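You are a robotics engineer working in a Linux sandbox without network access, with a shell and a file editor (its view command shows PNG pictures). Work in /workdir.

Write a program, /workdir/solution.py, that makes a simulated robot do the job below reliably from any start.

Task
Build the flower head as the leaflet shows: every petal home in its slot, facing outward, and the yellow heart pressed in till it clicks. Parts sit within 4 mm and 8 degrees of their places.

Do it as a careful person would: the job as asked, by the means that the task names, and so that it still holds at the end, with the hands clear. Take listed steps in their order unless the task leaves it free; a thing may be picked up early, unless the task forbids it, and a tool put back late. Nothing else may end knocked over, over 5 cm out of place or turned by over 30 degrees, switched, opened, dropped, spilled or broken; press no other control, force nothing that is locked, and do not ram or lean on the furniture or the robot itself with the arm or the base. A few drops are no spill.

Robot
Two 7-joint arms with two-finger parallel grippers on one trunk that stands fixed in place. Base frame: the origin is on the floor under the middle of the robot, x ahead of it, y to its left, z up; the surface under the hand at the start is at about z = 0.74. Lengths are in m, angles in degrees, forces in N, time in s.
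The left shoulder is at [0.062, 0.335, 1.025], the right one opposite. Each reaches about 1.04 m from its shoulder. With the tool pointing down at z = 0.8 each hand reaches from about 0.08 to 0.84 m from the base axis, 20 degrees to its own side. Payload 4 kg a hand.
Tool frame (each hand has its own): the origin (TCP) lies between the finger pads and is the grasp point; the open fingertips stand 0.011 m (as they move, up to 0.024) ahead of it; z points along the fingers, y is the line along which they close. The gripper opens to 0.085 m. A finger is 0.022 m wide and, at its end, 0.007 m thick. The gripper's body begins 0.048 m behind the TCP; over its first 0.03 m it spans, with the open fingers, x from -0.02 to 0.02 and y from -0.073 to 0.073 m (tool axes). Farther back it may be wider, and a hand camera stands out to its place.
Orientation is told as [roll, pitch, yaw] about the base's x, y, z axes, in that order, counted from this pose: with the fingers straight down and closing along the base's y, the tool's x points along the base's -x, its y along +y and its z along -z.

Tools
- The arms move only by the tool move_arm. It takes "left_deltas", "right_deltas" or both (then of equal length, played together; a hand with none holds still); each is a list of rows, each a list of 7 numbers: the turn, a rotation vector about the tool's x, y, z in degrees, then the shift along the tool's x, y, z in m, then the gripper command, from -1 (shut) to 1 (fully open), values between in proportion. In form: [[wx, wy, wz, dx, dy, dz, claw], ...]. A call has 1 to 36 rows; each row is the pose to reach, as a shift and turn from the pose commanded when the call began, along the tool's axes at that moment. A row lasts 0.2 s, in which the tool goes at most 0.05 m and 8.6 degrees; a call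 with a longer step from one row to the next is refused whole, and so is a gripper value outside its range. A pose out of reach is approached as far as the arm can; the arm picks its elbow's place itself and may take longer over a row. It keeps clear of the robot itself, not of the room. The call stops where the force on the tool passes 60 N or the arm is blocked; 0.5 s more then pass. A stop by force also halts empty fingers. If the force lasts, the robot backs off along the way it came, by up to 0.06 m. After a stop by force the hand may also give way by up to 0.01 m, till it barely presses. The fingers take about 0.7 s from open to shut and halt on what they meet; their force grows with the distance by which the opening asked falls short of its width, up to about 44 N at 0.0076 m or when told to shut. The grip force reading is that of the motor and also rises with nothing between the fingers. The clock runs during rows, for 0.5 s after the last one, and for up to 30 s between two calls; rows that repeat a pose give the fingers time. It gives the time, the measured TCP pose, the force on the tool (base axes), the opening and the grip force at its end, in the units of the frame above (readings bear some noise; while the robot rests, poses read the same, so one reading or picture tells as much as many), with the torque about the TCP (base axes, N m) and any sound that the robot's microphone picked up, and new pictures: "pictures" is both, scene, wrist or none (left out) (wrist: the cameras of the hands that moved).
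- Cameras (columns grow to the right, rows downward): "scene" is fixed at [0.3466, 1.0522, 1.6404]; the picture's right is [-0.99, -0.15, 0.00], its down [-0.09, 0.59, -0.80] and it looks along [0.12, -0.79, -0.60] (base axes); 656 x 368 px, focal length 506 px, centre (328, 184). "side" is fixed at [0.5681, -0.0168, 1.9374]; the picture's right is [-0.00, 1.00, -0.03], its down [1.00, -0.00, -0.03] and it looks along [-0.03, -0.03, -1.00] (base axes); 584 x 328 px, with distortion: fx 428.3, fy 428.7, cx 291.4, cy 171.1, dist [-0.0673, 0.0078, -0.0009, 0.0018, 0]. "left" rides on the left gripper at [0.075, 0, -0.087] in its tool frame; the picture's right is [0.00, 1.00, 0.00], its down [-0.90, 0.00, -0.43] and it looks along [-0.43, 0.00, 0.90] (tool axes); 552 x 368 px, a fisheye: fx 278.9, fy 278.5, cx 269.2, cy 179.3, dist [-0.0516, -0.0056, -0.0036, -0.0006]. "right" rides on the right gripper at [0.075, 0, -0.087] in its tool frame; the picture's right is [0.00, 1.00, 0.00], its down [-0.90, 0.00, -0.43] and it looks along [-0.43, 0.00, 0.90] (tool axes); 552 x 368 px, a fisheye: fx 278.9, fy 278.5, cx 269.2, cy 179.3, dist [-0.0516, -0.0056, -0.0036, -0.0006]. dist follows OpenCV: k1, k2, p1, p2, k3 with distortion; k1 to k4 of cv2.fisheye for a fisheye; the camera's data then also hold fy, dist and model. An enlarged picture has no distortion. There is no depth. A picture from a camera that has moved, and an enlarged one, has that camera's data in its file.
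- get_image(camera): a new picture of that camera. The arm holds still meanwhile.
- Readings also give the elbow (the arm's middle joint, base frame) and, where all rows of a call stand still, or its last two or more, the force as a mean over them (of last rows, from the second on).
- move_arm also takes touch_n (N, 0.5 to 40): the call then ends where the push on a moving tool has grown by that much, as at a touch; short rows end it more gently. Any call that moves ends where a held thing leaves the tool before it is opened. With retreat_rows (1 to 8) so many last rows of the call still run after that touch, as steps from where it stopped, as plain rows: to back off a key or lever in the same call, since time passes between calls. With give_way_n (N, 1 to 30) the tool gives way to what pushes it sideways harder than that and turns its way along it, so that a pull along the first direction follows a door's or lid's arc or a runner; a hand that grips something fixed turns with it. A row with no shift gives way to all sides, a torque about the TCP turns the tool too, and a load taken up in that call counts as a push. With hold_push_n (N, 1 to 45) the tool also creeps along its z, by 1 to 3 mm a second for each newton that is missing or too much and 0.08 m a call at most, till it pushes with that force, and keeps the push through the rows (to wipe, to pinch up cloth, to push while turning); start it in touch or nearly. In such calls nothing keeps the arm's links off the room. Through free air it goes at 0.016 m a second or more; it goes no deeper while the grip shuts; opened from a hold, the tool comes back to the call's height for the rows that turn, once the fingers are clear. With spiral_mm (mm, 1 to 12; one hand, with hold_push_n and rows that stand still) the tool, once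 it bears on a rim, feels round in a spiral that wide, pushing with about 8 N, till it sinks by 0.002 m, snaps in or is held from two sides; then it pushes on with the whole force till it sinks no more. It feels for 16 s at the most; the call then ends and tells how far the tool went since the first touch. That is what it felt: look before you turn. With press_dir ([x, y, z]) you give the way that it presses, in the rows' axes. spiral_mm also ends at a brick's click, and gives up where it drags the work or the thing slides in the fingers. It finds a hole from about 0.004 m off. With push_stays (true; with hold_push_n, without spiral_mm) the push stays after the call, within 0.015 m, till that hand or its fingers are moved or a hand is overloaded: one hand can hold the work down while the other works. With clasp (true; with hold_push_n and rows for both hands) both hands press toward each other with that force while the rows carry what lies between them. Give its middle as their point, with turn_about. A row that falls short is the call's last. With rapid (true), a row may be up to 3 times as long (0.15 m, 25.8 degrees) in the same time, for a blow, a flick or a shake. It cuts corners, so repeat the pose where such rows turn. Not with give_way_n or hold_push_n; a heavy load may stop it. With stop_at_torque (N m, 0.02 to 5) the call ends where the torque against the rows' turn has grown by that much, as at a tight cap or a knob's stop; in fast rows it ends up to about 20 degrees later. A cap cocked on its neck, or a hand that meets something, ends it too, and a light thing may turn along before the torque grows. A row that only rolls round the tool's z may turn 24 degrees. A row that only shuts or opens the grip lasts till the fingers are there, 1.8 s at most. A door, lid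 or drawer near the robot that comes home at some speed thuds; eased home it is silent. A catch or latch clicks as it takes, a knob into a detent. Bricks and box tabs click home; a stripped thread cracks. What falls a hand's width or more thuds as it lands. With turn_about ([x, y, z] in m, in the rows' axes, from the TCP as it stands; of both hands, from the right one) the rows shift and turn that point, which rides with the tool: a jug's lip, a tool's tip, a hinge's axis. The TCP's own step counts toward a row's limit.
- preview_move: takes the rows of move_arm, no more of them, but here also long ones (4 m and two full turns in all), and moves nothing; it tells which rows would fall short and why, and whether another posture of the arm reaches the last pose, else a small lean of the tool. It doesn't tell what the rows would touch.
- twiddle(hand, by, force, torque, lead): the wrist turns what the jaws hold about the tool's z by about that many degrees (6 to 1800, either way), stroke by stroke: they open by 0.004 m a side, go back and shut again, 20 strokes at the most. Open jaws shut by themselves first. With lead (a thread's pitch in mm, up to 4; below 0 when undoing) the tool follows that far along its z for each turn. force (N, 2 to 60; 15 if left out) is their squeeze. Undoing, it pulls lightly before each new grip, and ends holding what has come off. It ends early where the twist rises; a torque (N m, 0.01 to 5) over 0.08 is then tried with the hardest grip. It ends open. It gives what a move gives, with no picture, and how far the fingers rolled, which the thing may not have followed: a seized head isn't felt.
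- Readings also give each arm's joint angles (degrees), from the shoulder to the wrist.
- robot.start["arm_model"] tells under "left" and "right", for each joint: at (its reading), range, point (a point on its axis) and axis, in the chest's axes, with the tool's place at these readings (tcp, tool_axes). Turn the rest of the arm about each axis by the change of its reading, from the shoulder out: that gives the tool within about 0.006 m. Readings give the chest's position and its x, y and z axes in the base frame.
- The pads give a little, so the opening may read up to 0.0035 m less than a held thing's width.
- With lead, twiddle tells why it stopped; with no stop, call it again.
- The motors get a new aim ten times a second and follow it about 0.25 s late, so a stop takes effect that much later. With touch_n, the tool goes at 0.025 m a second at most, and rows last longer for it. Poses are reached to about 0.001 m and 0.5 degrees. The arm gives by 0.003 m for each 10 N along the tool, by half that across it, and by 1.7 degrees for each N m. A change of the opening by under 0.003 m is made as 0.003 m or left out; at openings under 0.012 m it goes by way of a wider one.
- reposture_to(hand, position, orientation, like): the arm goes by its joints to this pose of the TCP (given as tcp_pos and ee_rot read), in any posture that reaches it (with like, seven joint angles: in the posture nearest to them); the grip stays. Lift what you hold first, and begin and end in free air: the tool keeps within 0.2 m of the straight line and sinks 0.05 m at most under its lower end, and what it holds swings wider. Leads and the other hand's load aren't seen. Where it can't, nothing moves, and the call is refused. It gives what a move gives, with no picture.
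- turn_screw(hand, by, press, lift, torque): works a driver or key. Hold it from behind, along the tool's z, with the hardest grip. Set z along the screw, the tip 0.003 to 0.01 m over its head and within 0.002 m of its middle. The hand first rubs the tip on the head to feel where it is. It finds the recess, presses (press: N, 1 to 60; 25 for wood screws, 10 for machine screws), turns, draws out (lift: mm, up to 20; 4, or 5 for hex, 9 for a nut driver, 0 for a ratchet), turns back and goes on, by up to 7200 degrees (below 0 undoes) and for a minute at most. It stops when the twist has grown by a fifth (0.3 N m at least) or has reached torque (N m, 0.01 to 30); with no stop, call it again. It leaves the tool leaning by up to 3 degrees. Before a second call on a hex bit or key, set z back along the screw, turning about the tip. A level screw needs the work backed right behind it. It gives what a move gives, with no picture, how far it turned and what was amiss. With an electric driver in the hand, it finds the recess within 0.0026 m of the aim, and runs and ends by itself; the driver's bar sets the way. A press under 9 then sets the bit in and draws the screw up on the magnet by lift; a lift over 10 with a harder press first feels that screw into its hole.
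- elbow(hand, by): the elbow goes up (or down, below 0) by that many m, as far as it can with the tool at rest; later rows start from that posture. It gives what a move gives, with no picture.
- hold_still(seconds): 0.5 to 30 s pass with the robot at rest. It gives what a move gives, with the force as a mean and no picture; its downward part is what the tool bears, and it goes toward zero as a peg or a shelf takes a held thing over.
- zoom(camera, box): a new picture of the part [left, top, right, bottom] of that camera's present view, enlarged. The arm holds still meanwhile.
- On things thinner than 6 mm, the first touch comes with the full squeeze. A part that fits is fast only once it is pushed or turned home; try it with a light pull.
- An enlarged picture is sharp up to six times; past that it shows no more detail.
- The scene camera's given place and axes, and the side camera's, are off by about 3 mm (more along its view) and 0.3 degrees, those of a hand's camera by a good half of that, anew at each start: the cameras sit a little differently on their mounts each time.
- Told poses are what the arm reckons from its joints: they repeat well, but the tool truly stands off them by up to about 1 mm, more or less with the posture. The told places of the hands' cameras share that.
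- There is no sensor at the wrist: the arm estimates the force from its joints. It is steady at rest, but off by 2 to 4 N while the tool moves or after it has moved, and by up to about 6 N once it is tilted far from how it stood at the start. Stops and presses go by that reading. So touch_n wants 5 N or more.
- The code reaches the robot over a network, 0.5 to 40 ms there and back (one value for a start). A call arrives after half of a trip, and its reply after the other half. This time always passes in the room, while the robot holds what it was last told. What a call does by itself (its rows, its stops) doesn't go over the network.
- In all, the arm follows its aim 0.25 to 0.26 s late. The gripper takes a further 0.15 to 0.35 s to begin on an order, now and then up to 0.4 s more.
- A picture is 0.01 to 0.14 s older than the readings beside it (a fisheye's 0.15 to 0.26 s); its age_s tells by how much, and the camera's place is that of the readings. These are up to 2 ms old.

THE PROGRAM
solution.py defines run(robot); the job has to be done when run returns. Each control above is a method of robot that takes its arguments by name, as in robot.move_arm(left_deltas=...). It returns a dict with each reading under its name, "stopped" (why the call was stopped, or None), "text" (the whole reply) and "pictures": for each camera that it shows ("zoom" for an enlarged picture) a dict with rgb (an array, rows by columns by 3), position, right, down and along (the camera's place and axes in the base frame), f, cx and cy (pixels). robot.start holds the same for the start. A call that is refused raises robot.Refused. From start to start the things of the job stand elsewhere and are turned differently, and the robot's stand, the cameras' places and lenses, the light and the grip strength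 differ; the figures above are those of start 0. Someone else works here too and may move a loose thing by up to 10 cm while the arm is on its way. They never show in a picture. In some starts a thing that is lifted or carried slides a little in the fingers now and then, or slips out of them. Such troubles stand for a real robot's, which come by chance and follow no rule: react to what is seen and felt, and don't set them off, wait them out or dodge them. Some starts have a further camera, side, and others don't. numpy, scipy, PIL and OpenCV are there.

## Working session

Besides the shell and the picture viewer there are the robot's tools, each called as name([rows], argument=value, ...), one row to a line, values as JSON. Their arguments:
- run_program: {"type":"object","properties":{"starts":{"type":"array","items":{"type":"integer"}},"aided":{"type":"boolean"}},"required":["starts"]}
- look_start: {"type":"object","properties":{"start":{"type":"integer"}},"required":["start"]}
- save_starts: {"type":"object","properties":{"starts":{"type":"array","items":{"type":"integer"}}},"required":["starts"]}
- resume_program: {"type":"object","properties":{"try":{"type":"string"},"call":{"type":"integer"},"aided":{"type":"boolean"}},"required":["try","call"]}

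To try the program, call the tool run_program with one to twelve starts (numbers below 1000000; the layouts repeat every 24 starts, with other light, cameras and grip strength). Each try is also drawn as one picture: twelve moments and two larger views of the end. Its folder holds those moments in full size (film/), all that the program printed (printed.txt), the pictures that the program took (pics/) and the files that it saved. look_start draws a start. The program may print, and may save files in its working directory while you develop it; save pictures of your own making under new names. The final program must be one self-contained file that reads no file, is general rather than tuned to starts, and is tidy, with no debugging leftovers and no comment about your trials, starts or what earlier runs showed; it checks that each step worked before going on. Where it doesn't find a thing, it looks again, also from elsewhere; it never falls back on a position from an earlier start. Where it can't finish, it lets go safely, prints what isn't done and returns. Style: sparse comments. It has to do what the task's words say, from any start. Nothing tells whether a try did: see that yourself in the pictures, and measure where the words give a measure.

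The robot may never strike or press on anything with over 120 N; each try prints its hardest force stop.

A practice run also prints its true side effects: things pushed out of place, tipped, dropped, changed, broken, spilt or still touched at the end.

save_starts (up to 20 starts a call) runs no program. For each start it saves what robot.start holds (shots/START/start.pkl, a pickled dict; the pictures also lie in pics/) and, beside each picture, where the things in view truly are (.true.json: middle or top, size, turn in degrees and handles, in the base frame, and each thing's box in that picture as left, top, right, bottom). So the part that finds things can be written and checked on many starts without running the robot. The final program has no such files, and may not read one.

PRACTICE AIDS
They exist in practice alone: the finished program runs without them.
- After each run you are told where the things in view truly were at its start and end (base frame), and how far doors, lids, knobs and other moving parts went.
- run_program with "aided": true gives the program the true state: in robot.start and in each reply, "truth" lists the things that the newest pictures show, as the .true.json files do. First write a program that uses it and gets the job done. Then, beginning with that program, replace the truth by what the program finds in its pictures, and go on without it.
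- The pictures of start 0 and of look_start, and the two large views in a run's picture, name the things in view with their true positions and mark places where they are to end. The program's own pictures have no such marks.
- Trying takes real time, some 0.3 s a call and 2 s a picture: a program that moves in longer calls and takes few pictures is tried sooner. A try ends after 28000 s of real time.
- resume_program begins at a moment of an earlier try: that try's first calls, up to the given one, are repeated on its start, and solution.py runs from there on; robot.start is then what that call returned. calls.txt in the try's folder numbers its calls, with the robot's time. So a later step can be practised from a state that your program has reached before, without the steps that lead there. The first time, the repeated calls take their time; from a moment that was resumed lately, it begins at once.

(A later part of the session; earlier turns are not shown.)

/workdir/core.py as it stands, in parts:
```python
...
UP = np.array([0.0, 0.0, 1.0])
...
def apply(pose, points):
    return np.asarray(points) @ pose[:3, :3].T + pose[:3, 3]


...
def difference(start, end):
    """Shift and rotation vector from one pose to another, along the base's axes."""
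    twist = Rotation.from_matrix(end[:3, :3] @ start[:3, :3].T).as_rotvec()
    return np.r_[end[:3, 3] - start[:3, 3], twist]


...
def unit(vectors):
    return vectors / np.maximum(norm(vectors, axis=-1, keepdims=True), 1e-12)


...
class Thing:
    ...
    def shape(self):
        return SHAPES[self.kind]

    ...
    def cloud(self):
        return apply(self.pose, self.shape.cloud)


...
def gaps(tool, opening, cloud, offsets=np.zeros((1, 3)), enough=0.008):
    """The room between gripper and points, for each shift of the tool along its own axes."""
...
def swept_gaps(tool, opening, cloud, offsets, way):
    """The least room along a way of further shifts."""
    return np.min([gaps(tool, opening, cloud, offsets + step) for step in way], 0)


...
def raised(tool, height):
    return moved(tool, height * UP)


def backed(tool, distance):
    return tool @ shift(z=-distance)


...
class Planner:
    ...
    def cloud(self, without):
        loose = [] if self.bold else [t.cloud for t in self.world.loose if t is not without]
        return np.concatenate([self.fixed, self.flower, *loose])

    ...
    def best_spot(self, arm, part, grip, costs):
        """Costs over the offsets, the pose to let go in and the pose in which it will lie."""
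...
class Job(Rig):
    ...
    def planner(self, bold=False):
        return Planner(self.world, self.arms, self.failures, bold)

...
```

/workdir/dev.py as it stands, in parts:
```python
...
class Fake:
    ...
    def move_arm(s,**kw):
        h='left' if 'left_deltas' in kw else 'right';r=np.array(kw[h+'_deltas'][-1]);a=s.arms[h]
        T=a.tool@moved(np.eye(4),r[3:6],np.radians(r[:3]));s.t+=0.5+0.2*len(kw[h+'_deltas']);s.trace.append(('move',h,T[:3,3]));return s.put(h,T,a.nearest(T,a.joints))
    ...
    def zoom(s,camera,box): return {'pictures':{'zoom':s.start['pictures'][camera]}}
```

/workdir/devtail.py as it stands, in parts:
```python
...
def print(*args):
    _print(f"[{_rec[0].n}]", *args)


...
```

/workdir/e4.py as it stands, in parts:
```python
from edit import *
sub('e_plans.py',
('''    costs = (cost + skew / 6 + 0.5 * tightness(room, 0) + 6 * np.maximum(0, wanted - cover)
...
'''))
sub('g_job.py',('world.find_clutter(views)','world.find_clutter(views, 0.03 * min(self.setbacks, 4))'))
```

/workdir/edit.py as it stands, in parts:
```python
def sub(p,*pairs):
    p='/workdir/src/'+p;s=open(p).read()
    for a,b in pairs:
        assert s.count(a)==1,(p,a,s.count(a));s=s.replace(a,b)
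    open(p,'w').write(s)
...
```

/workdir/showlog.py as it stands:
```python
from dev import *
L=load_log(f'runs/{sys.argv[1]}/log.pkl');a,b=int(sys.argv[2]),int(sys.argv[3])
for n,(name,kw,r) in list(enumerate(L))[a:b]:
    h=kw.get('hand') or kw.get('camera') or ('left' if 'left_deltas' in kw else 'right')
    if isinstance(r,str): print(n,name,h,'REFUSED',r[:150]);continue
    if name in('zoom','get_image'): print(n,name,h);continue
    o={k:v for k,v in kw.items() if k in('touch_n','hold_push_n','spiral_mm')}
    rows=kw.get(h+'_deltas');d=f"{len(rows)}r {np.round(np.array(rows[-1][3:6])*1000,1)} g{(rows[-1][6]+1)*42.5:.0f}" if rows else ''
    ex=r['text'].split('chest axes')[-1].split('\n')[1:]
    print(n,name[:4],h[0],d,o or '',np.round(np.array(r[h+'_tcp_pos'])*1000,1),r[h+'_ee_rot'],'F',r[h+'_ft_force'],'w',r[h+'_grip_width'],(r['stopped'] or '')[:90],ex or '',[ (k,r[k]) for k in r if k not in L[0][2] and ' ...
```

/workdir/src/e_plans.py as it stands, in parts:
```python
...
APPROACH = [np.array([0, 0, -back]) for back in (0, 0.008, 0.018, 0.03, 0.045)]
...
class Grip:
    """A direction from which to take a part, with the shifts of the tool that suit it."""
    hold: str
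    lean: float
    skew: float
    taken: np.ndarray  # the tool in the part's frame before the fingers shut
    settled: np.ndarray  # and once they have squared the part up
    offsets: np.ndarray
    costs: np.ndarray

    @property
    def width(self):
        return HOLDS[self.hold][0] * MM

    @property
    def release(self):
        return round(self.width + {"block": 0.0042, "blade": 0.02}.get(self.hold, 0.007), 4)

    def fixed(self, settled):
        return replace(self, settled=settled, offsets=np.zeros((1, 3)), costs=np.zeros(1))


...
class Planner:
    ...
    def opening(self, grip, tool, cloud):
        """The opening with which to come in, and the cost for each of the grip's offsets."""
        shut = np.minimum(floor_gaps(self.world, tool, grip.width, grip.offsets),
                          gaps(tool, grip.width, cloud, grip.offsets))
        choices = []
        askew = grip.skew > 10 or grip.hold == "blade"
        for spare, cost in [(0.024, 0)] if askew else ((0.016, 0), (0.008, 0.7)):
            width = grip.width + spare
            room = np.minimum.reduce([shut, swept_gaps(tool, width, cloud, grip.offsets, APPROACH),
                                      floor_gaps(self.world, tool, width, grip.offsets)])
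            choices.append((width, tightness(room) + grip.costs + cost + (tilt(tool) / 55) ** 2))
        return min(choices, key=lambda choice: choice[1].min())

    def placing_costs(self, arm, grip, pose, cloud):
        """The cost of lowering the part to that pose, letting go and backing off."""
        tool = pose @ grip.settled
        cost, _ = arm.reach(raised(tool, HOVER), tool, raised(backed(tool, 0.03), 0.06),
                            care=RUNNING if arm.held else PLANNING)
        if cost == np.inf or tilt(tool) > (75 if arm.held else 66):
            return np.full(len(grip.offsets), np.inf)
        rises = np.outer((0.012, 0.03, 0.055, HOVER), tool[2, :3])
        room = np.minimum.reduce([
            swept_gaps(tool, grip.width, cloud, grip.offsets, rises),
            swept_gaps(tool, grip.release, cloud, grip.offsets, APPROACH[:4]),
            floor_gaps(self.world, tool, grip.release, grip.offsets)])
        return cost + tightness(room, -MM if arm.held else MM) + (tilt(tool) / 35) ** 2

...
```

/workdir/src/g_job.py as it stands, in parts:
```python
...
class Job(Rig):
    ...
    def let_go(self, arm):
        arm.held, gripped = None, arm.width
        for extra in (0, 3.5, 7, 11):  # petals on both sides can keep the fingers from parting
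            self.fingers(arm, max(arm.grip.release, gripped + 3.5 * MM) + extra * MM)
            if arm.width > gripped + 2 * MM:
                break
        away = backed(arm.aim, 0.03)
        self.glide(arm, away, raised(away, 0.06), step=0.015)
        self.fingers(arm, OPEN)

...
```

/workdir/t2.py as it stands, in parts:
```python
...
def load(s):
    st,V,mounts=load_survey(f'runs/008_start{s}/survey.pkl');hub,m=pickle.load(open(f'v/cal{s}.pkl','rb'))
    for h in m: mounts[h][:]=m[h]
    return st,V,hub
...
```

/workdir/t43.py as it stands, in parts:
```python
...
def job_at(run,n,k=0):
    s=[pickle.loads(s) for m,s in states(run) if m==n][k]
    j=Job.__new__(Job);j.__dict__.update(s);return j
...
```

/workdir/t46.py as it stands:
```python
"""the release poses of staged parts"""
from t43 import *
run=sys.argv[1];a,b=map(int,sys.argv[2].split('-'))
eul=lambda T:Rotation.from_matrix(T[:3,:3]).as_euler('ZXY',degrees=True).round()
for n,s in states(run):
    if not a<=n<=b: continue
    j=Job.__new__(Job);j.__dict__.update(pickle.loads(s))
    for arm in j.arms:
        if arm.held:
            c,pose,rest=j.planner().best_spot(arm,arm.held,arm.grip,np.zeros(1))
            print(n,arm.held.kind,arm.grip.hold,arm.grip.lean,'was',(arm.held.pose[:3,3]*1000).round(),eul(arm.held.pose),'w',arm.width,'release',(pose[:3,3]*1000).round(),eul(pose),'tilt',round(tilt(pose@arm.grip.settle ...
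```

```bash
cd /workdir && sed -n 1,200p src/a_shapes.py
```

```text
"""Builds the flower head: large, medium and small petals into the hub, then the heart."""
from collections import Counter
from contextlib import suppress
from copy import copy
from dataclasses import dataclass, replace
from functools import cache, cached_property
from itertools import product

import cv2
import numpy as np
from numpy.linalg import inv, norm
from scipy.ndimage import distance_transform_edt, gaussian_filter1d, uniform_filter
from scipy.spatial import cKDTree
from scipy.spatial.transform import Rotation

MM = 0.001
UP = np.array([0.0, 0.0, 1.0])
TABLE_Z, BOARD_Z = 0.74, 0.749
HUB, LARGE, MEDIUM, SMALL, HEART = -1, 0, 1, 2, 3
NAMES = ("large petal", "medium petal", "small petal", "heart")

# Per kind of part: number of seats, their radius, height over the hub's foot and first bearing.
RINGS = ((7, 0.058, 0.0755, 0), (6, 0.041, 0.0815, 30), (5, 0.024, 0.0875, 0), (1, 0, 0.0875, 0))

# A petal's origin is its shoulder; z runs up the block, x toward the blade. In tenths of a mm.
BLADE_OUTLINES = (
    """69,-38,82 105,-55,108 138,-93,136 168,-134,161 193,-176,185 216,-220,209 238,-263,231
    259,-307,254 280,-350,276 304,-378,297 344,-395,320 385,-413,340 426,-431,353 467,-449,358
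    493,-432,355 521,-416,354 551,-400,353 579,-382,353 606,-364,353 625,-347,353 643,-329,353
    661,-294,352 677,-258,347 700,-240,344 722,-222,341 741,-201,335 754,-184,330 766,-150,320
    763,-124,313 762,-105,310 767,-76,307 792,-41,310 797,-21,313 802,-2,317 793,34,323
    780,53,326 768,71,328 763,108,330 768,145,328 756,181,325 729,213,323 705,233,322
    680,254,323 664,290,331 646,325,344 628,344,351 609,362,357 583,379,362 557,396,367
    529,412,368 500,428,370 471,447,372 437,433,365 403,418,353 371,404,337 339,391,319
    308,378,299 283,346,277 255,293,248 229,239,219 201,186,191 171,136,163 140,93,136
    106,54,108 69,36,81""",
    """44,-33,124 81,-53,167 102,-84,201 120,-117,232 138,-155,263 154,-194,295 169,-234,327
    183,-274,358 199,-312,390 230,-332,424 268,-351,459 309,-373,491 351,-395,513 394,-373,519
    437,-351,529 482,-323,539 498,-308,543 515,-293,547 533,-262,549 549,-229,547 582,-204,552
    600,-186,551 619,-164,549 630,-133,540 627,-101,530 632,-68,527 642,-53,531 653,-37,537
    660,-19,541 664,-1,546 656,32,550 633,64,548 628,97,549 632,130,550 626,147,547 619,164,543
    594,193,535 572,210,530 550,228,524 535,260,530 518,290,539 501,306,543 484,322,545
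    455,340,545 429,356,544 393,374,537 354,394,531 311,372,501 270,351,467 232,332,429
    202,312,394 183,267,355 166,220,317 148,174,279 128,128,242 105,87,204 83,53,169 58,35,133""",
    """65,-50,164 80,-75,201 92,-104,236 102,-135,273 110,-169,313 116,-204,355 122,-238,397
    139,-253,436 161,-267,480 184,-283,520 211,-301,557 257,-278,581 302,-254,609 334,-227,629
    349,-204,635 363,-178,638 393,-155,653 415,-129,658 424,-106,653 425,-59,638 444,-28,658
    450,-3,669 444,23,670 428,48,662 424,72,661 426,99,663 417,124,654 395,149,636 365,173,615
    341,218,623 326,233,623 310,247,621 277,266,609 246,281,593 216,298,576 189,281,535
    165,265,490 143,251,445 125,237,403 120,207,364 114,176,326 107,144,288 97,113,250 84,80,209
    67,50,167""",
)
BLADE_RIBS = ("30,0,60 210,0,162 397,0,245 593,0,300 800,0,315",
              "30,0,110 173,0,250 324,0,368 486,0,469 662,0,545",
              "30,0,90 117,0,232 216,0,387 326,0,533 448,0,668")
LYING_PITCH, SEATED_PITCH = (31, 47, 64, 80.6), (2.2, 2.2, 3.2, 0)


# ---------------------------------------------------------------- geometry

def shift(x=0.0, y=0.0, z=0.0):
    pose = np.eye(4)
    pose[:3, 3] = x, y, z
    return pose


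def turn(axes, *degrees):
    pose = np.eye(4)
    pose[:3, :3] = Rotation.from_euler(axes, [degrees], degrees=True).as_matrix()[0]
    return pose


def apply(pose, points):
    return np.asarray(points) @ pose[:3, :3].T + pose[:3, 3]


def moved(pose, offset, twist=(0, 0, 0)):
    """The pose shifted, and turned about its own origin, along the base's axes."""
    out = pose.copy()
    out[:3, 3] += offset
    out[:3, :3] = Rotation.from_rotvec(twist).as_matrix() @ pose[:3, :3]
    return out


def difference(start, end):
    """Shift and rotation vector from one pose to another, along the base's axes."""
    twist = Rotation.from_matrix(end[:3, :3] @ start[:3, :3].T).as_rotvec()
    return np.r_[end[:3, 3] - start[:3, 3], twist]


def apart(a, b):
    delta = difference(a, b)
    return norm(delta[:3]), np.degrees(norm(delta[3:]))


def unit(vectors):
    return vectors / np.maximum(norm(vectors, axis=-1, keepdims=True), 1e-12)


def grid(*axes):
    return np.stack(np.meshgrid(*axes, indexing="ij"), -1)


def thin(points, cell):
    keys = np.round(points / cell).astype(np.int64) @ [1, 1 << 16, 1 << 32]
    return points[np.unique(keys, return_index=True)[1]]


def skin(mesh, spacing):
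    """Points spread over a surface that is given as rows of vertices."""
    for axis in (0, 1):
        mesh = np.moveaxis(mesh, axis, 0)
        strips = [np.linspace(a, b, int(norm(b - a, axis=1).max() / spacing) + 2)
                  for a, b in zip(mesh, mesh[1:])]
        mesh = np.moveaxis(np.concatenate(strips), 0, axis)
    return thin(mesh.reshape(-1, 3), spacing)


def circle(radius, z, count=24):
    angle = np.arange(count) * 2 * np.pi / count
    return np.c_[radius * np.cos(angle), radius * np.sin(angle), np.full(count, z)]


def rectangle(half_x, half_y, z):
    return np.array([[1, 1, 1], [-1, 1, 1], [-1, -1, 1], [1, -1, 1]]) * [half_x, half_y, z]


def seat(kind, index):
    count, radius, height, bearing = RINGS[kind]
    return turn("z", bearing + 360 * index / count) @ shift(radius, 0, height)


class Shape:
    """Convex cells for drawing, edges for fitting and a point cloud for clearance checks."""

    def __init__(self, kind, spacing=2.5 * MM):
        self.kind, self.spacing = kind, spacing
        self.cells = []
        self.edges = np.zeros((0, 5, 3))  # two ends, two face normals, the way into the body
        self.edge_colours = np.zeros(0, str)
        self.cloud = np.zeros((0, 3))

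    def add_edges(self, colour, *columns):
        rows = np.stack(np.broadcast_arrays(*columns), -2).reshape(-1, 5, 3)
        self.edges = np.concatenate([self.edges, rows])
        self.edge_colours = np.r_[self.edge_colours, [colour] * len(rows)]

    def add_solid(self, rings, colour, sharp=True):
        rings = np.array(rings) * MM
        ahead = np.roll(rings, -1, 1)
        self.cells.append((colour, rings.reshape(-1, 3)))
        closed = np.concatenate([rings[:1] * [0, 0, 1], rings, rings[-1:] * [0, 0, 1]])
        closed = np.concatenate([closed, closed[:, :1]], 1)
        self.cloud = np.r_[self.cloud, skin(closed, self.spacing)]
        if sharp:
            sides = unit(np.cross(ahead[:-1] - rings[:-1], rings[1:] - rings[:-1]))
            cap = np.broadcast_to(UP, rings[:1].shape)
            below, above = np.concatenate([-cap, sides]), np.concatenate([sides, cap])
            behind = np.roll(sides, 1, 1)
            self.add_edges(colour, rings, ahead, below, above, -below - above)
            self.add_edges(colour, rings[:-1], rings[1:], sides, behind, -sides - behind)

    def add_opening(self, place, outline):
        outline = apply(place, outline * MM)
        ahead = np.roll(outline, -1, 0)
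        self.add_edges("green", outline, ahead, UP, -UP, np.cross(ahead - outline, UP))


def table_of(text):
    return np.array([row.split(",") for row in text.split()], float) * 0.1 * MM


def petal_shape(kind):
    shape = Shape(kind)
    half = 7 - kind
    shape.add_solid([rectangle(3.1, 6.4, 0), rectangle(3.1, 6.4, 19.9)], "petal")
    shape.add_solid([rectangle(1.3, half - 1.3, -16), rectangle(2.5, half, -13),
                     rectangle(2.5, half, 0)], "petal")
    outline, rib = table_of(BLADE_OUTLINES[kind]), table_of(BLADE_RIBS[kind])
    outline = np.r_[[rib[0] - [0, 3 * MM, 0]], outline, [rib[0] + [0, 3 * MM, 0]]]
    axis = unit(rib[-1] - rib[0])
    spine = np.stack([np.interp(outline @ axis, rib @ axis, column) for column in rib.T], 1)
    halfway = spine + (outline - spine) * [0.33, 0.5, 0.33]
    mesh = np.stack([spine, halfway, outline])
    for row, i in product(range(2), range(len(outline) - 1)):
        shape.cells.append(("petal", mesh[row:row + 2, i:i + 2].reshape(4, 3)))
    rim, inward = outline[1:-1], (halfway - outline)[1:-1]
    shape.add_edges("petal", rim[:-1], rim[1:], UP, -UP, inward[:-1] + inward[1:])
    blade = skin(mesh, shape.spacing)
    shape.cloud = np.r_[shape.cloud, blade]
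    shape.middle = blade.mean(0)
    root = rib[0] + (rib[1] - rib[0]) * 1.5 * MM / (rib[1, 0] - rib[0, 0]) + [0, 6.4 * MM, 0]
    flare = outline[outline[:, 1] > 0][-8 + kind // 2]
    ends = np.array([flare, [*flare[:2], rib[1, 2]]])
    neck = skin(np.array([[root, root + 2 * MM * UP], ends[::-1]]), MM)
    shape.neck = np.r_[neck, neck * [1, -1, 1]]  # a wedge that would slide out of the pads
    inside = thin(shape.cloud[shape.cloud[:, 2] > 0], 9 * MM)
    around = rim + 5 * MM * unit(rim - shape.middle)
    shape.probes = [("petal", inside, 1.0), ("petal", thin(around[4:-4], 6 * MM), -0.7)]
    return shape
```

```bash
cd /workdir && python3 t46.py 042_start17 0-300; python3 t46.py 036_start17 747-790; python3 t46.py 039_start21 0-110; python3 t47.py | tail -26; python3 showlog.py 042_start17 128 158 | cut -c1-170
```

```text
11 2 blade 30 was [364. -71. 744.] [ 65.  -0. -90.] w 0.0044 release [673. 178. 765.] [171. -27.  27.] tilt 59 gap 1.0 [9.359]
138 2 blade -45 was [649. 169. 753.] [-28.  -0. -90.] w 0.0053 release [647. 309. 765.] [-141.   27.   27.] tilt 57 gap 1.0 [8.998]
207 2 blade -45 was [626. 317. 753.] [ -3.  -1. -90.] w 0.0048 release [658. 414. 763.] [-141.   38.   37.] tilt 58 gap 1.0 [9.422]
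279 2 blade -15 was [642. 425. 753.] [ -4.  -0. -90.] w 0.0032 release [667. 410. 766.] [-150.    0.   19.] tilt 62 gap 1.0 [10.195]
758 2 blade 30 was [364. -72. 744.] [ 65.  -0. -90.] w 0.0039 release [673. 178. 765.] [171. -27.  27.] tilt 59 gap 1.0 [9.304]
10 1 blade 30 was [616. 307. 756.] [-70. -43. -90.] w 0.0031 release [604. 285. 766.] [111. -27.  10.] tilt 66 gap 1.0 [10.476]
80 1 blade -45 was [581. 289. 753.] [ -1.  -0. -90.] w 0.0036 release [620. 506. 766.] [-111.   27.   10.] tilt 62 gap 1.0 [9.339]
  70    D    D    D    D    D    D    D    D    D    D    F    F    G    E    E    E    C    C    E    E    E    F    F    D
  80    D    D    D    D    D    D    D    D    D    F    F    F    F    F    G    G    G    G    G    F    F    F    F    D
kind 2 thick 0.2 com [ 4.5 -0.1 12.2] middle [23.4 -0.4 45.4]
{'A': (0, -90), 'B': (0, 62), 'C': (41, -90), 'D': (23, 62), 'E': (70, 0), 'F': (10, 62), 'G': (50, 50), 'H': (34, 59), 'I': (66, -54), 'J': (56, -75)}
     -180 -165 -150 -135 -120 -105  -90  -75  -60  -45  -30  -15    0   15   30   45   60   75   90  105  120  135  150  165
   0    A    A    A    A    A    A    A    A    A    A    A    A    B    B    B    B    B    B    B    B    B    B    A    A
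  10    A    A    A    A    A    A    A    A    A    A    A    C    B    B    B    B    B    B    B    B    B    B    A    A
  20    A    A    A    A    A    A    A    A    A    A    A    C    D    B    B    B    B    B    B    B    B    B    C    A
  30    A    A    A    A    A    A    A    A    A    C    C    C    E    F    B    B    B    B    B    B    B    F    E    A
  40    A    A    A    A    A    A    C    C    C    C    C    C    E    D    B    B    B    B    B    B    B    F    E    C
  50    C    C    A    A    A    C    C    C    C    C    C    C    E    G    F    F    B    B    B    F    F    D    E    C
  60    C    C    C    C    C    C    C    C    C    C    C    C    E    E    H    D    F    F    F    F    D    E    E    C
  70    C    C    C    C    C    C    C    C    C    C    C    C    E    E    E    E    G    H    H    E    E    E    I    C
  80    C    C    C    C    C    C    C    C    C    C    C    C    J    E    E    E    E    E    E    E    E    I    C    C
kind 2 thick 0.45 com [ 8.1 -0.1 18.6] middle [23.4 -0.4 45.4]
{'A': (0, -123), 'B': (0, -90), 'C': (0, 62), 'D': (70, 0), 'E': (41, -90), 'F': (11, 63), 'G': (21, 62), 'H': (49, 51), 'I': (70, -34)}
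     -180 -165 -150 -135 -120 -105  -90  -75  -60  -45  -30  -15    0   15   30   45   60   75   90  105  120  135  150  165
   0    A    A    A    A    A    A    B    B    B    B    B    C    C    C    C    C    C    C    C    C    C    C    A    A
  10    A    A    A    A    A    A    B    B    B    B    B    D    C    C    C    C    C    C    C    C    C    C    A    A
  20    A    A    A    A    A    A    B    B    B    B    E    D    F    C    C    C    C    C    C    C    C    C    A    A
  30    A    A    A    A    A    A    E    E    E    E    E    D    F    C    C    C    C    C    C    C    C    F    D    A
  40    A    A    A    A    A    E    E    E    E    E    E    D    G    F    C    C    C    C    C    C    C    F    H    E
  50    E    E    E    E    E    E    E    E    E    E    E    D    H    F    F    C    C    C    C    C    F    F    D    E
  60    E    E    E    E    E    E    E    E    E    E    E    D    D    F    F    F    F    F    F    F    F    F    D    E
  70    E    E    E    E    E    E    E    E    E    E    D    D    D    H    F    F    F    F    F    F    F    G    D    D
  80    I    E    E    E    E    E    E    E    E    D    D    D    D    D    D    D    H    H    H    D    D    D    D    D
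128 get_image right
129 repo l   [588.8 255.6 929.6] [57.8, -28.4, -154.5] F [0.8, -1.2, 0.8] w 0.0851   
130 move l 3r [ 22.5 -35.1  21.9] g85  [588.8 255.6 882.5] [57.9, -28.3, -154.6] F [2.3, -1.9, 1.9] w 0.0851   
131 move l 4r [ 29.5 -46.   28.6] g85  [588.8 255.9 820.8] [58.0, -28.5, -154.3] F [1.9, -1.1, -0.5] w 0.0851   
132 zoom left
133 move l 1r [ 0. -0.  0.] g27  [588.5 255.8 821.5] [57.9, -28.5, -154.3] F [2.2, -0.9, -0.7] w 0.0271   
134 move l 2r [-0.2 -0.1 15.2] g27  [589.9 242.3 814.1] [58.0, -28.6, -154.9] F [1.6, 0.0, 0.6] w 0.0271   
135 move l 8r [-0.  0. 40.] g27 {'touch_n': 9} [596.  207.  795.2] [58.0, -28.6, -154.8] F [3.1, -1.1, -0.3] w 0.0271   
136 move l 1r [0. 0. 0.] g0  [595.9 207.  795.1] [58.0, -28.6, -154.8] F [3.2, -1.0, -0.3] w 0.0053   
137 move l 2r [-3.8  5.9 -3.7] g0  [595.3 207.5 803.8] [58.0, -28.5, -154.9] F [3.1, -1.3, -2.0] w 0.0053   
138 move l 5r [-37.8  58.9 -37.1] g0  [595.6 207.5 882.4] [57.8, -28.6, -154.8] F [2.1, -0.9, -0.1] w 0.0053   
139 move l 3r [-55.9  87.1 -54.8] g0  [ 595.5  207.6 1000.2] [57.8, -28.6, -154.8] F [1.9, -2.8, -0.4] w 0.0053   
140 repo l   [468.8 240.6 871.4] [-2.5, -24.9, -167.4] F [1.7, -1.7, -1.0] w 0.0053   
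141 repo l   [588.8 273.1 999.9] [-56.5, 5.0, 170.8] F [0.0, 3.7, -1.7] w 0.0053   
142 move l 4r [-10.7  96.6  64.1] g0  [588.6 273.7 883. ] [-56.2, 5.3, 170.8] F [1.7, 3.5, -2.4] w 0.0053   
143 move l 3r [-5.5 49.8 33. ] g0  [588.8 273.8 823.2] [-56.3, 5.4, 170.8] F [2.3, 2.5, -1.0] w 0.0053   
144 move l 7r [-1.8 16.6 11. ] g0 {'touch_n': 7} [588.5 273.7 803.3] [-56.3, 5.4, 170.8] F [0.6, 1.7, -1.3] w 0.0053   
145 move l 1r [-0.  0.  0.] g23  [588.5 273.7 803.3] [-56.3, 5.4, 170.8] F [0.6, 1.7, -1.4] w 0.0239   
146 move l 7r [  5.5 -49.8 -63. ] g23  [582.5 249.  880.4] [-56.2, 5.4, 170.8] F [0.1, 2.2, -5.5] w 0.0239   
147 move l 1r [0. 0. 0.] g85  [583.1 249.6 880.3] [-56.2, 5.4, 170.8] F [0.3, 1.8, -4.8] w 0.0851   
148 move l 2r [  4.6 -41.4 -27.5] g85  [583.2 249.  929.9] [-56.1, 5.4, 170.8] F [0.3, 2.5, -3.5] w 0.0851   
149 repo l   [679.1 287.4 958.1] [-0.2, -10.0, -170.9] F [0.9, -2.8, 0.8] w 0.0851   
150 move l 2r [-0.  0. -0.] g85  [679.  287.2 957.6] [-0.2, -10.0, -170.9] F [1.2, -2.8, 0.4] w 0.0851   
151 zoom left
152 repo l   [586.2 354.1 957.7] [-0.1, -9.9, -81.1] F [1.6, -4.0, 0.4] w 0.0851   
153 move l 2r [-0.  0.  0.] g85  [586.4 354.1 957.6] [-0.1, -9.8, -81.1] F [1.8, -3.9, 0.5] w 0.0851   
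154 zoom left
155 repo l   [519.8 262.2 958. ] [0.1, -9.7, 9.0] F [0.0, -3.0, -0.8] w 0.0851   
156 move l 2r [ 0. -0.  0.] g85  [519.6 262.3 957.9] [0.1, -9.7, 9.0] F [0.1, -3.1, -0.9] w 0.0851   
157 zoom left
```

```bash
cd /workdir && cat > t52.py <<'E'
from t43 import *
for run,n in (('042_start17',11),('042_start17',138),('042_start17',207),('042_start17',279),('039_start21',10),('039_start21',80)):
    j=job_at(run,n);arm=next(a for a in j.arms if a.held);part=arm.held
    c,pose,rest=j.planner().best_spot(arm,part,arm.grip,np.zeros(1))
    tool=pose@arm.grip.settled;cloud=apply(pose,part.shape.cloud);pivot=cloud[cloud[:,2].argmin()]
    tw=difference(pose,rest)[3:];print(run,n,arm.grip.lean,'fall deg',np.degrees(norm(tw)).round(),'tool y up',tool[2,1].round(2),'fall dir in tool',unit(np.cross(tw,apply(pose,part.shape.middle)-pivot))@tool[:3,:3])
    for op in (arm.grip.release,0.05):
      for d in (0,0.015,0.03,0.045,0.06):
        row=[]
        for s in np.linspace(0,1,11):
            cl=Rotation.from_rotvec(tw*s).apply(cloud-pivot)+pivot
            row.append(gaps(backed(tool,d),op,cl)[0]*1000)
        print('  ',op,d,np.round(row).astype(int))
E
python3 t52.py
```

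```text
042_start17 11 30 fall deg 45.0 tool y up 0.83 fall dir in tool [-0.112 -0.924 -0.365]
   0.0235 0 [ 6  6  0 -5 -4 -1  1  3  5  7  8]
   0.0235 0.015 [ 6  6  0 -4 -1  3  6  8  8  8  8]
   0.0235 0.03 [6 7 3 3 2 6 8 8 8 8 8]
   0.0235 0.045 [8 8 8 8 8 8 8 8 8 8 8]
   0.0235 0.06 [8 8 8 8 8 8 8 8 8 8 8]
   0.05 0 [ 8  8  8  8  2 -4 -4 -2  1  3  6]
   0.05 0.015 [ 8  8  8  8  2 -3 -2  2  5  8  8]
   0.05 0.03 [8 8 8 8 5 6 6 8 8 8 8]
   0.05 0.045 [8 8 8 8 8 8 8 8 8 8 8]
   0.05 0.06 [8 8 8 8 8 8 8 8 8 8 8]
042_start17 138 -45 fall deg 45.0 tool y up -0.83 fall dir in tool [-0.203  0.924 -0.325]
   0.0235 0 [ 6  6  0 -5 -4 -1  2  4  7  8  8]
   0.0235 0.015 [ 6  6  0 -4 -1  3  5  8  8  8  8]
   0.0235 0.03 [6 7 3 0 0 3 7 8 8 8 8]
   0.0235 0.045 [8 8 8 8 8 8 8 8 8 8 8]
   0.0235 0.06 [8 8 8 8 8 8 8 8 8 8 8]
   0.05 0 [ 8  8  8  8  2 -4 -4 -2  2  4  7]
   0.05 0.015 [ 8  8  8  8  2 -4 -3  1  4  7  8]
   0.05 0.03 [8 8 8 8 5 2 3 4 6 8 8]
   0.05 0.045 [8 8 8 8 8 8 8 8 8 8 8]
   0.05 0.06 [8 8 8 8 8 8 8 8 8 8 8]
042_start17 207 -45 fall deg 45.0 tool y up 0.78 fall dir in tool [ 0.139 -0.915 -0.378]
   0.0235 0 [ 6  7  4  0 -4 -5 -3 -2 -1  1  2]
   0.0235 0.015 [ 6  8  4  0 -4 -2  1  4  6  8  8]
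   0.0235 0.03 [6 8 4 2 0 0 3 6 8 8 8]
   0.0235 0.045 [8 8 8 8 8 8 8 8 8 8 8]
   0.0235 0.06 [8 8 8 8 8 8 8 8 8 8 8]
   0.05 0 [ 8  8  8  8  8  4  0 -4 -4 -4 -1]
   0.05 0.015 [ 8  8  8  8  8  4  0 -4 -2  0  3]
   0.05 0.03 [8 8 8 8 8 5 2 3 4 6 7]
   0.05 0.045 [8 8 8 8 8 8 8 8 8 8 8]
   0.05 0.06 [8 8 8 8 8 8 8 8 8 8 8]
042_start17 279 -15 fall deg 45.0 tool y up 0.88 fall dir in tool [ 0.098 -0.925 -0.366]
   0.0235 0 [ 7  4 -3 -4  0  4  7  8  8  8  8]
   0.0235 0.015 [ 7  4 -3 -1  2  6  8  8  8  8  8]
   0.0235 0.03 [8 6 5 5 7 8 8 8 8 8 8]
   0.0235 0.045 [8 8 8 8 8 8 8 8 8 8 8]
   0.0235 0.06 [8 8 8 8 8 8 8 8 8 8 8]
   0.05 0 [ 8  8  8  3 -4 -4  0  3  6  8  8]
   0.05 0.015 [ 8  8  8  3 -4  0  3  6  8  8  8]
   0.05 0.03 [8 8 8 8 8 8 8 8 8 8 8]
   0.05 0.045 [8 8 8 8 8 8 8 8 8 8 8]
   0.05 0.06 [8 8 8 8 8 8 8 8 8 8 8]
039_start21 10 30 fall deg 45.0 tool y up -0.86 fall dir in tool [ 0.139  0.801 -0.582]
   0.0235 0 [ 7  6  0 -5 -4 -1  1  3  5  6  8]
   0.0235 0.015 [ 8  6  0 -4  0  2  6  8  8  8  8]
   0.0235 0.03 [ 8  6  1 -1  1  6  8  8  8  8  8]
   0.0235 0.045 [8 8 8 8 8 8 8 8 8 8 8]
   0.0235 0.06 [8 8 8 8 8 8 8 8 8 8 8]
   0.05 0 [ 8  8  8  7  1 -5 -4 -3 -1  2  4]
   0.05 0.015 [ 8  8  8  7  1 -4 -2  2  6  8  8]
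   0.05 0.03 [8 8 8 7 2 1 1 6 8 8 8]
   0.05 0.045 [8 8 8 8 8 8 8 8 8 8 8]
   0.05 0.06 [8 8 8 8 8 8 8 8 8 8 8]
039_start21 80 -45 fall deg 45.0 tool y up -0.86 fall dir in tool [-0.284  0.801 -0.527]
   0.0235 0 [ 7  6  1 -5 -5 -1  1  3  4  7  8]
   0.0235 0.015 [ 8  6  1 -4 -1  1  5  8  8  8  8]
   0.0235 0.03 [ 8  7  1 -2  0  5  8  8  8  8  8]
   0.0235 0.045 [8 8 8 8 7 7 8 8 8 8 8]
   0.0235 0.06 [8 8 8 8 8 8 8 8 8 8 8]
   0.05 0 [ 8  8  8  8  1 -4 -5 -3  0  2  5]
   0.05 0.015 [ 8  8  8  8  1 -4 -3  1  4  7  8]
   0.05 0.03 [ 8  8  8  8  1 -2  0  3  7  8  8]
   0.05 0.045 [8 8 8 8 8 8 8 8 8 8 8]
   0.05 0.06 [8 8 8 8 8 8 8 8 8 8 8]
```

```bash
cd /workdir && python3 - <<'E'
from edit import *
sub('e_plans.py',('''    def fixed(self, settled):''','''    @property
    def retreat(self):
        """How far the fingers back off; a blade that is let go first falls on one of them."""
        return 0.06 if self.hold == "blade" else 0.03

    def fixed(self, settled):'''),
('raised(backed(tool, 0.03), 0.06),','raised(backed(tool, grip.retreat), 0.06),'),
('''        room = np.minimum.reduce([
            swept_gaps(tool, grip.width, cloud, grip.offsets, rises),
            swept_gaps(tool, grip.release, cloud, grip.offsets, APPROACH[:4]),''','''        backs = np.outer((0, 0.27, 0.6, 1), -grip.retreat * UP)
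        room = np.minimum.reduce([
            swept_gaps(tool, grip.width, cloud, grip.offsets, rises),
            swept_gaps(tool, grip.release, cloud, grip.offsets, backs),'''))
sub('g_job.py',('away = backed(arm.aim, 0.03)\n','away = backed(arm.aim, arm.grip.retreat)\n'))
E
awk 'length>100' src/*.py; ./res.sh 042_start17 128; grep -c . runs/042_start17/calls.txt; sed -n '874,877p' runs/042_start17/calls.txt | cut -c1-150
```

```text
call 128
1326
874 1924.4 s move_arm
875 1924.4 s get_image
876 1947.7 s reposture_to
877 1948.9 s move_arm
```

resume_program(try="042_start17", call=875)

```text
start 17: the program ran to its end; ended at 2994 s after 439 calls; force stops 0; side effects: none; picture: runs/043_start17/film.png
truly, at the start (base frame, m): flower hub middle [0.565, -0.041, 0.792], turned 56.0 degrees; large flower petal middle [0.444, 0.407, 0.774], turned -90.0 degrees; large flower petal middle [0.557, 0.407, 0.774], turned -90.0 degrees; large flower petal middle [0.67, 0.407, 0.774], turned -90.0 degrees; large flower petal middle [0.445, 0.313, 0.774], turned -90.0 degrees; large flower petal middle [0.558, 0.313, 0.774], turned -90.0 degrees; large flower petal middle [0.671, 0.313, 0.774], turned -90.0 degrees; large flower petal middle [0.671, 0.219, 0.774], turned -90.0 degrees; medium flower petal middle [0.584, -0.185, 0.783], turned -90.0 degrees; medium flower petal middle [0.584, -0.274, 0.783], turned -90.0 degrees; medium flower petal middle [0.584, -0.363, 0.783], turned -90.0 degrees; medium flower petal middle [0.684, -0.184, 0.783], turned -90.0 degrees; medium flower petal middle [0.818, -0.226, 0.742], turned 11.0 degrees; medium flower petal middle [0.684, -0.362, 0.783], turned -90.0 degrees; small flower petal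 middle [0.497, -0.187, 0.79], turned -90.0 degrees; small flower petal middle [0.437, -0.121, 0.751], turned 43.0 degrees
truly, at the end (base frame, m): flower hub middle [0.561, -0.043, 0.792], turned 58.0 degrees; large flower petal middle [0.51, 0.039, 0.833], turned 122.0 degrees; large flower petal middle [0.492, -0.112, 0.833], turned -135.0 degrees; large flower petal middle [0.653, -0.011, 0.833], turned 19.0 degrees; large flower petal middle [0.594, 0.048, 0.833], turned 70.0 degrees; large flower petal middle [0.465, -0.032, 0.833], turned 173.0 degrees; large flower petal middle [0.571, -0.14, 0.833], turned -84.0 degrees; large flower petal middle [0.643, -0.095, 0.833], turned -32.0 degrees; medium flower petal middle [0.595, -0.108, 0.849], turned -62.0 degrees; medium flower petal middle [0.522, -0.105, 0.849], turned -122.0 degrees; medium flower petal middle [0.488, -0.04, 0.849], turned 178.0 degrees; medium flower petal middle [0.527, 0.022, 0.849], turned 118.0 degrees; medium flower petal middle [0.601, 0.019, 0.849], turned 58.0 degrees; medium flower petal middle [0.635, -0.046, 0.849], turned -2.0 degrees; small flower petal middle [0.597, -0.013, 0.861], turned 40.0 degrees; small flower petal middle [0.55, -0.088, 0.861], turned -104.0 degrees
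[0] PICK left small petal False blade -45 0 62 [0.  0.  4.5] 15.2 False
[29] Setback: the small petal isn't where it was laid.
[69] unexplained [array([ 775., -455.,  757.]), array([ 835., -470.,  785.])] missing []
[69] found {3: 1, 2: 2} [(3, [507.0, 248.0, 763.0], [-89.0, 0.0, 80.0]), (2, [409.0, -262.0, 757.0], [-138.0, -1.0, 67.0]), (2, [631.0, 320.0, 754.0], [-3.0, -0.0, -90.0])]
[69] PICK left small petal False blade -45 0 62 [0.  0.  4.5] 15.5 False
[99] Setback: the small petal isn't where it was laid.
[139] unexplained [] missing []
[139] found {3: 1, 2: 2} [(3, [507.0, 248.0, 763.0], [-89.0, 0.0, 79.0]), (2, [409.0, -262.0, 758.0], [-138.0, -1.0, 68.0]), (2, [642.0, 424.0, 753.0], [-8.0, -0.0, -90.0])]
[139] PICK left small petal False blade -15 0 50 [0. 0. 3.] 15.8 False
[168] laid
[168] PICK left small petal False block 10 0 52 [7.5 0.  3. ] 3.8 True
[185] hover True 0.94 67.0 [ 0.   0.1 -0.4 -0.2  0.1 -0.3]
[190] in [0.1 0.1 0.1]
[194] PICK right small petal False tip 0 0 0 [0. 0. 0.] 23.8 True
[245] unexplained [array([ 775., -455.,  757.])] missing []
[245] found {3: 1, 2: 1} [(3, [507.0, 248.0, 763.0], [-89.0, 0.0, 79.0]), (2, [409.0, -254.0, 757.0], [-149.0, -0.0, 68.0])]
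[245] PICK right small petal False tip 0 0 0 [0. 0. 0.] 26.7 True
[297] unexplained [array([ 775., -455.,  757.])] missing []
[297] found {3: 1, 2: 1} [(3, [508.0, 248.0, 764.0], [-89.0, 0.0, 80.0]), (2, [409.0, -250.0, 757.0], [-159.0, -0.0, 69.0])]
[297] PICK right small petal False block 75 0 6 [0.  0.  1.5] 8.8 False
[327] laid
[327] PICK right small petal False block 10 0 52 [7.5 0.  3. ] 3.4 True
[346] hover True 0.78 109.0 [ 1.1 -0.   0.4 -0.  -0.1 -0.5]
[351] in [ 0.1 -0.  -0.9]
[369] PICK left heart False head 75 0 5 [0.  0.  4.5] 2.5 False
[397] laid
[397] PICK left heart False head 20 0 61 [ 0.   0.  -1.5] 2.0 True
[417] hover True 0.97 165.0 [-0.5 -0.3  0.5 -0.2 -0.7  5.5]
[422] press 17 True
[422] in [ 0.2 -0.4 -0.4]
[437] The flower head is built.
cpu 150 calls 439 refused 0
```

```bash
cd /workdir && python3 showlog.py 043_start17 8 22 | cut -c1-150; cat > solution.py <<'E'
import numpy as np
def run(robot):
    def go(dz,w):
        robot.move_arm(left_deltas=[[0,0,0,0,0,dz,2*w/0.085-1]]*3)
        robot.zoom(camera='left',box=[170,110,380,320])
    robot.zoom(camera='left',box=[170,110,380,320])
    go(0,0.012);go(0,0.0235);go(-0.01,0.0235);go(-0.01,0.0235);go(-0.01,0.0235);go(-0.01,0.0235);go(-0.02,0.0235)
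E
sed -n '888,894p' runs/043_start17/calls.txt
```

```text
8 move l 1r [ 0. -0.  0.] g0  [601.2 210.3 796. ] [58.0, -28.7, -159.0] F [1.0, -1.4, 1.7] w 0.0048   
9 move l 2r [-3.8  5.9 -3.7] g0  [600.7 210.  804.2] [58.0, -28.6, -159.0] F [2.4, -0.7, 1.6] w 0.0048   
10 move l 5r [-37.9  58.8 -37.1] g0  [600.7 210.1 883.7] [57.9, -28.6, -159.0] F [2.9, -0.5, 0.3] w 0.0048   
11 move l 5r [-84.9 131.6 -83. ] g0  [ 600.6  210.  1061.1] [57.8, -28.6, -158.9] F [1.8, -1.5, -0.3] w 0.0048   
12 repo l   [494.5 244.7 927. ] [-3.5, -21.4, -167.7] F [1.5, -1.8, -1.0] w 0.0048   
13 repo l   [ 588.9  273.1 1060.6] [-56.6, 5.2, 170.5] F [0.5, 1.7, -4.6] w 0.0048   
14 move l 6r [-16.2 146.3  97.1] g0  [588.8 273.9 883.8] [-56.5, 5.2, 170.6] F [0.8, 2.3, -1.7] w 0.0048   
15 move l 3r [-5.5 49.8 33. ] g0  [589.1 273.7 824.1] [-56.6, 5.2, 170.6] F [1.0, 3.9, -0.6] w 0.0048   
16 move l 7r [-1.8 16.6 11. ] g0 {'touch_n': 7} [589.2 273.5 804.2] [-56.5, 5.2, 170.6] F [1.8, 2.0, -1.9] w 0.0048   
17 move l 1r [-0.  0.  0.] g23  [589.2 273.5 804.2] [-56.5, 5.2, 170.6] F [1.9, 2.1, -1.8] w 0.0239   
18 move l 9r [  5.5 -49.8 -93. ] g23  [577.7 225.2 897. ] [-56.4, 5.2, 170.5] F [-0.3, 4.9, -4.2] w 0.0239   
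19 move l 1r [ 0.  0. -0.] g85  [577.8 224.9 896.6] [-56.4, 5.2, 170.6] F [0.2, 5.2, -3.9] w 0.0851   
20 move l 1r [  3.1 -27.7 -18.4] g85  [576.9 224.2 930.9] [-56.3, 5.2, 170.6] F [0.2, 4.1, -3.6] w 0.0851   
21 repo l   [678.4 287.6 958. ] [0.2, -9.9, -171.0] F [-2.3, -1.3, 0.1] w 0.0851   
888 1962.7 s reposture_to
889 1964.4 s move_arm
890 1965.6 s move_arm
891 1967.5 s move_arm
892 1968.6 s move_arm
893 1970.9 s move_arm
894 1972.5 s move_arm
```

resume_program(try="043_start17", call=891)

```text
start 17: the program ran to its end; ended at 1977 s after 15 calls; force stops 0; side effects: none; picture: runs/044_start17/film.png
truly, at the start (base frame, m): flower hub middle [0.565, -0.041, 0.792], turned 56.0 degrees; large flower petal middle [0.444, 0.407, 0.774], turned -90.0 degrees; large flower petal middle [0.557, 0.407, 0.774], turned -90.0 degrees; large flower petal middle [0.67, 0.407, 0.774], turned -90.0 degrees; large flower petal middle [0.445, 0.313, 0.774], turned -90.0 degrees; large flower petal middle [0.558, 0.313, 0.774], turned -90.0 degrees; large flower petal middle [0.671, 0.313, 0.774], turned -90.0 degrees; large flower petal middle [0.671, 0.219, 0.774], turned -90.0 degrees; medium flower petal middle [0.584, -0.185, 0.783], turned -90.0 degrees; medium flower petal middle [0.584, -0.274, 0.783], turned -90.0 degrees; medium flower petal middle [0.584, -0.363, 0.783], turned -90.0 degrees; medium flower petal middle [0.684, -0.184, 0.783], turned -90.0 degrees; medium flower petal middle [0.818, -0.226, 0.742], turned 11.0 degrees; medium flower petal middle [0.684, -0.362, 0.783], turned -90.0 degrees; small flower petal middle [0.497, -0.187, 0.79], turned -90.0 degrees; small flower petal middle [0.437, -0.121, 0.751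], turned 43.0 degrees
truly, at the end (base frame, m): flower hub middle [0.566, -0.042, 0.792], turned 56.0 degrees; large flower petal middle [0.516, 0.042, 0.833], turned 120.0 degrees; large flower petal middle [0.495, -0.109, 0.833], turned -137.0 degrees; large flower petal middle [0.658, -0.013, 0.833], turned 17.0 degrees; large flower petal middle [0.601, 0.048, 0.833], turned 69.0 degrees; large flower petal middle [0.469, -0.028, 0.833], turned 172.0 degrees; large flower petal middle [0.573, -0.139, 0.833], turned -85.0 degrees; large flower petal middle [0.646, -0.096, 0.833], turned -34.0 degrees; medium flower petal middle [0.598, -0.108, 0.849], turned -64.0 degrees; medium flower petal middle [0.525, -0.103, 0.849], turned -124.0 degrees; medium flower petal middle [0.492, -0.037, 0.849], turned 176.0 degrees; medium flower petal middle [0.533, 0.024, 0.849], turned 116.0 degrees; medium flower petal middle [0.607, 0.019, 0.849], turned 56.0 degrees; medium flower petal middle [0.639, -0.047, 0.849], turned -4.0 degrees; small flower petal middle [0.602, -0.014, 0.861], turned 38.0 degrees; small flower petal middle [0.553, -0.087, 0.861], turned -106.0 degrees
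```

```bash
cd /workdir && ls runs/044_start17/pics | tail -20; python3 - <<'E'
from t43 import *
import json
fs=sorted(glob.glob('runs/044_start17/pics/*zoom*.png'))[-8:]
j=job_at('043_start17',10);arm=j.arms[0];part=arm.held
c,pose,rest=j.planner().best_spot(arm,part,arm.grip,np.zeros(1))
ims=[]
for f in fs:
    im=cv2.imread(f);d=json.load(open(f[:-4]+'.json'))
    if f==fs[0]:
        print(d)
    ims.append(cv2.resize(im,(400,400)))
cv2.imwrite('v/a.png',np.vstack([np.hstack(ims[:4]),np.hstack(ims[4:])]))
E
```

```text
955_zoom.json
955_zoom.png
957_zoom.json
957_zoom.png
959_zoom.json
959_zoom.png
961_zoom.json
961_zoom.png
963_zoom.json
963_zoom.png
965_zoom.json
965_zoom.png
967_zoom.json
967_zoom.png
969_zoom.json
969_zoom.png
{'position': [0.6463, 0.1901, 0.8594], 'right': [-0.0101, -0.5552, -0.8317], 'down': [-0.9671, -0.206, 0.1493], 'along': [-0.2542, 0.8058, -0.5349], 'f': 613.8, 'cx': 258.5, 'cy': 173.0, 'age_s': 0.168}
```

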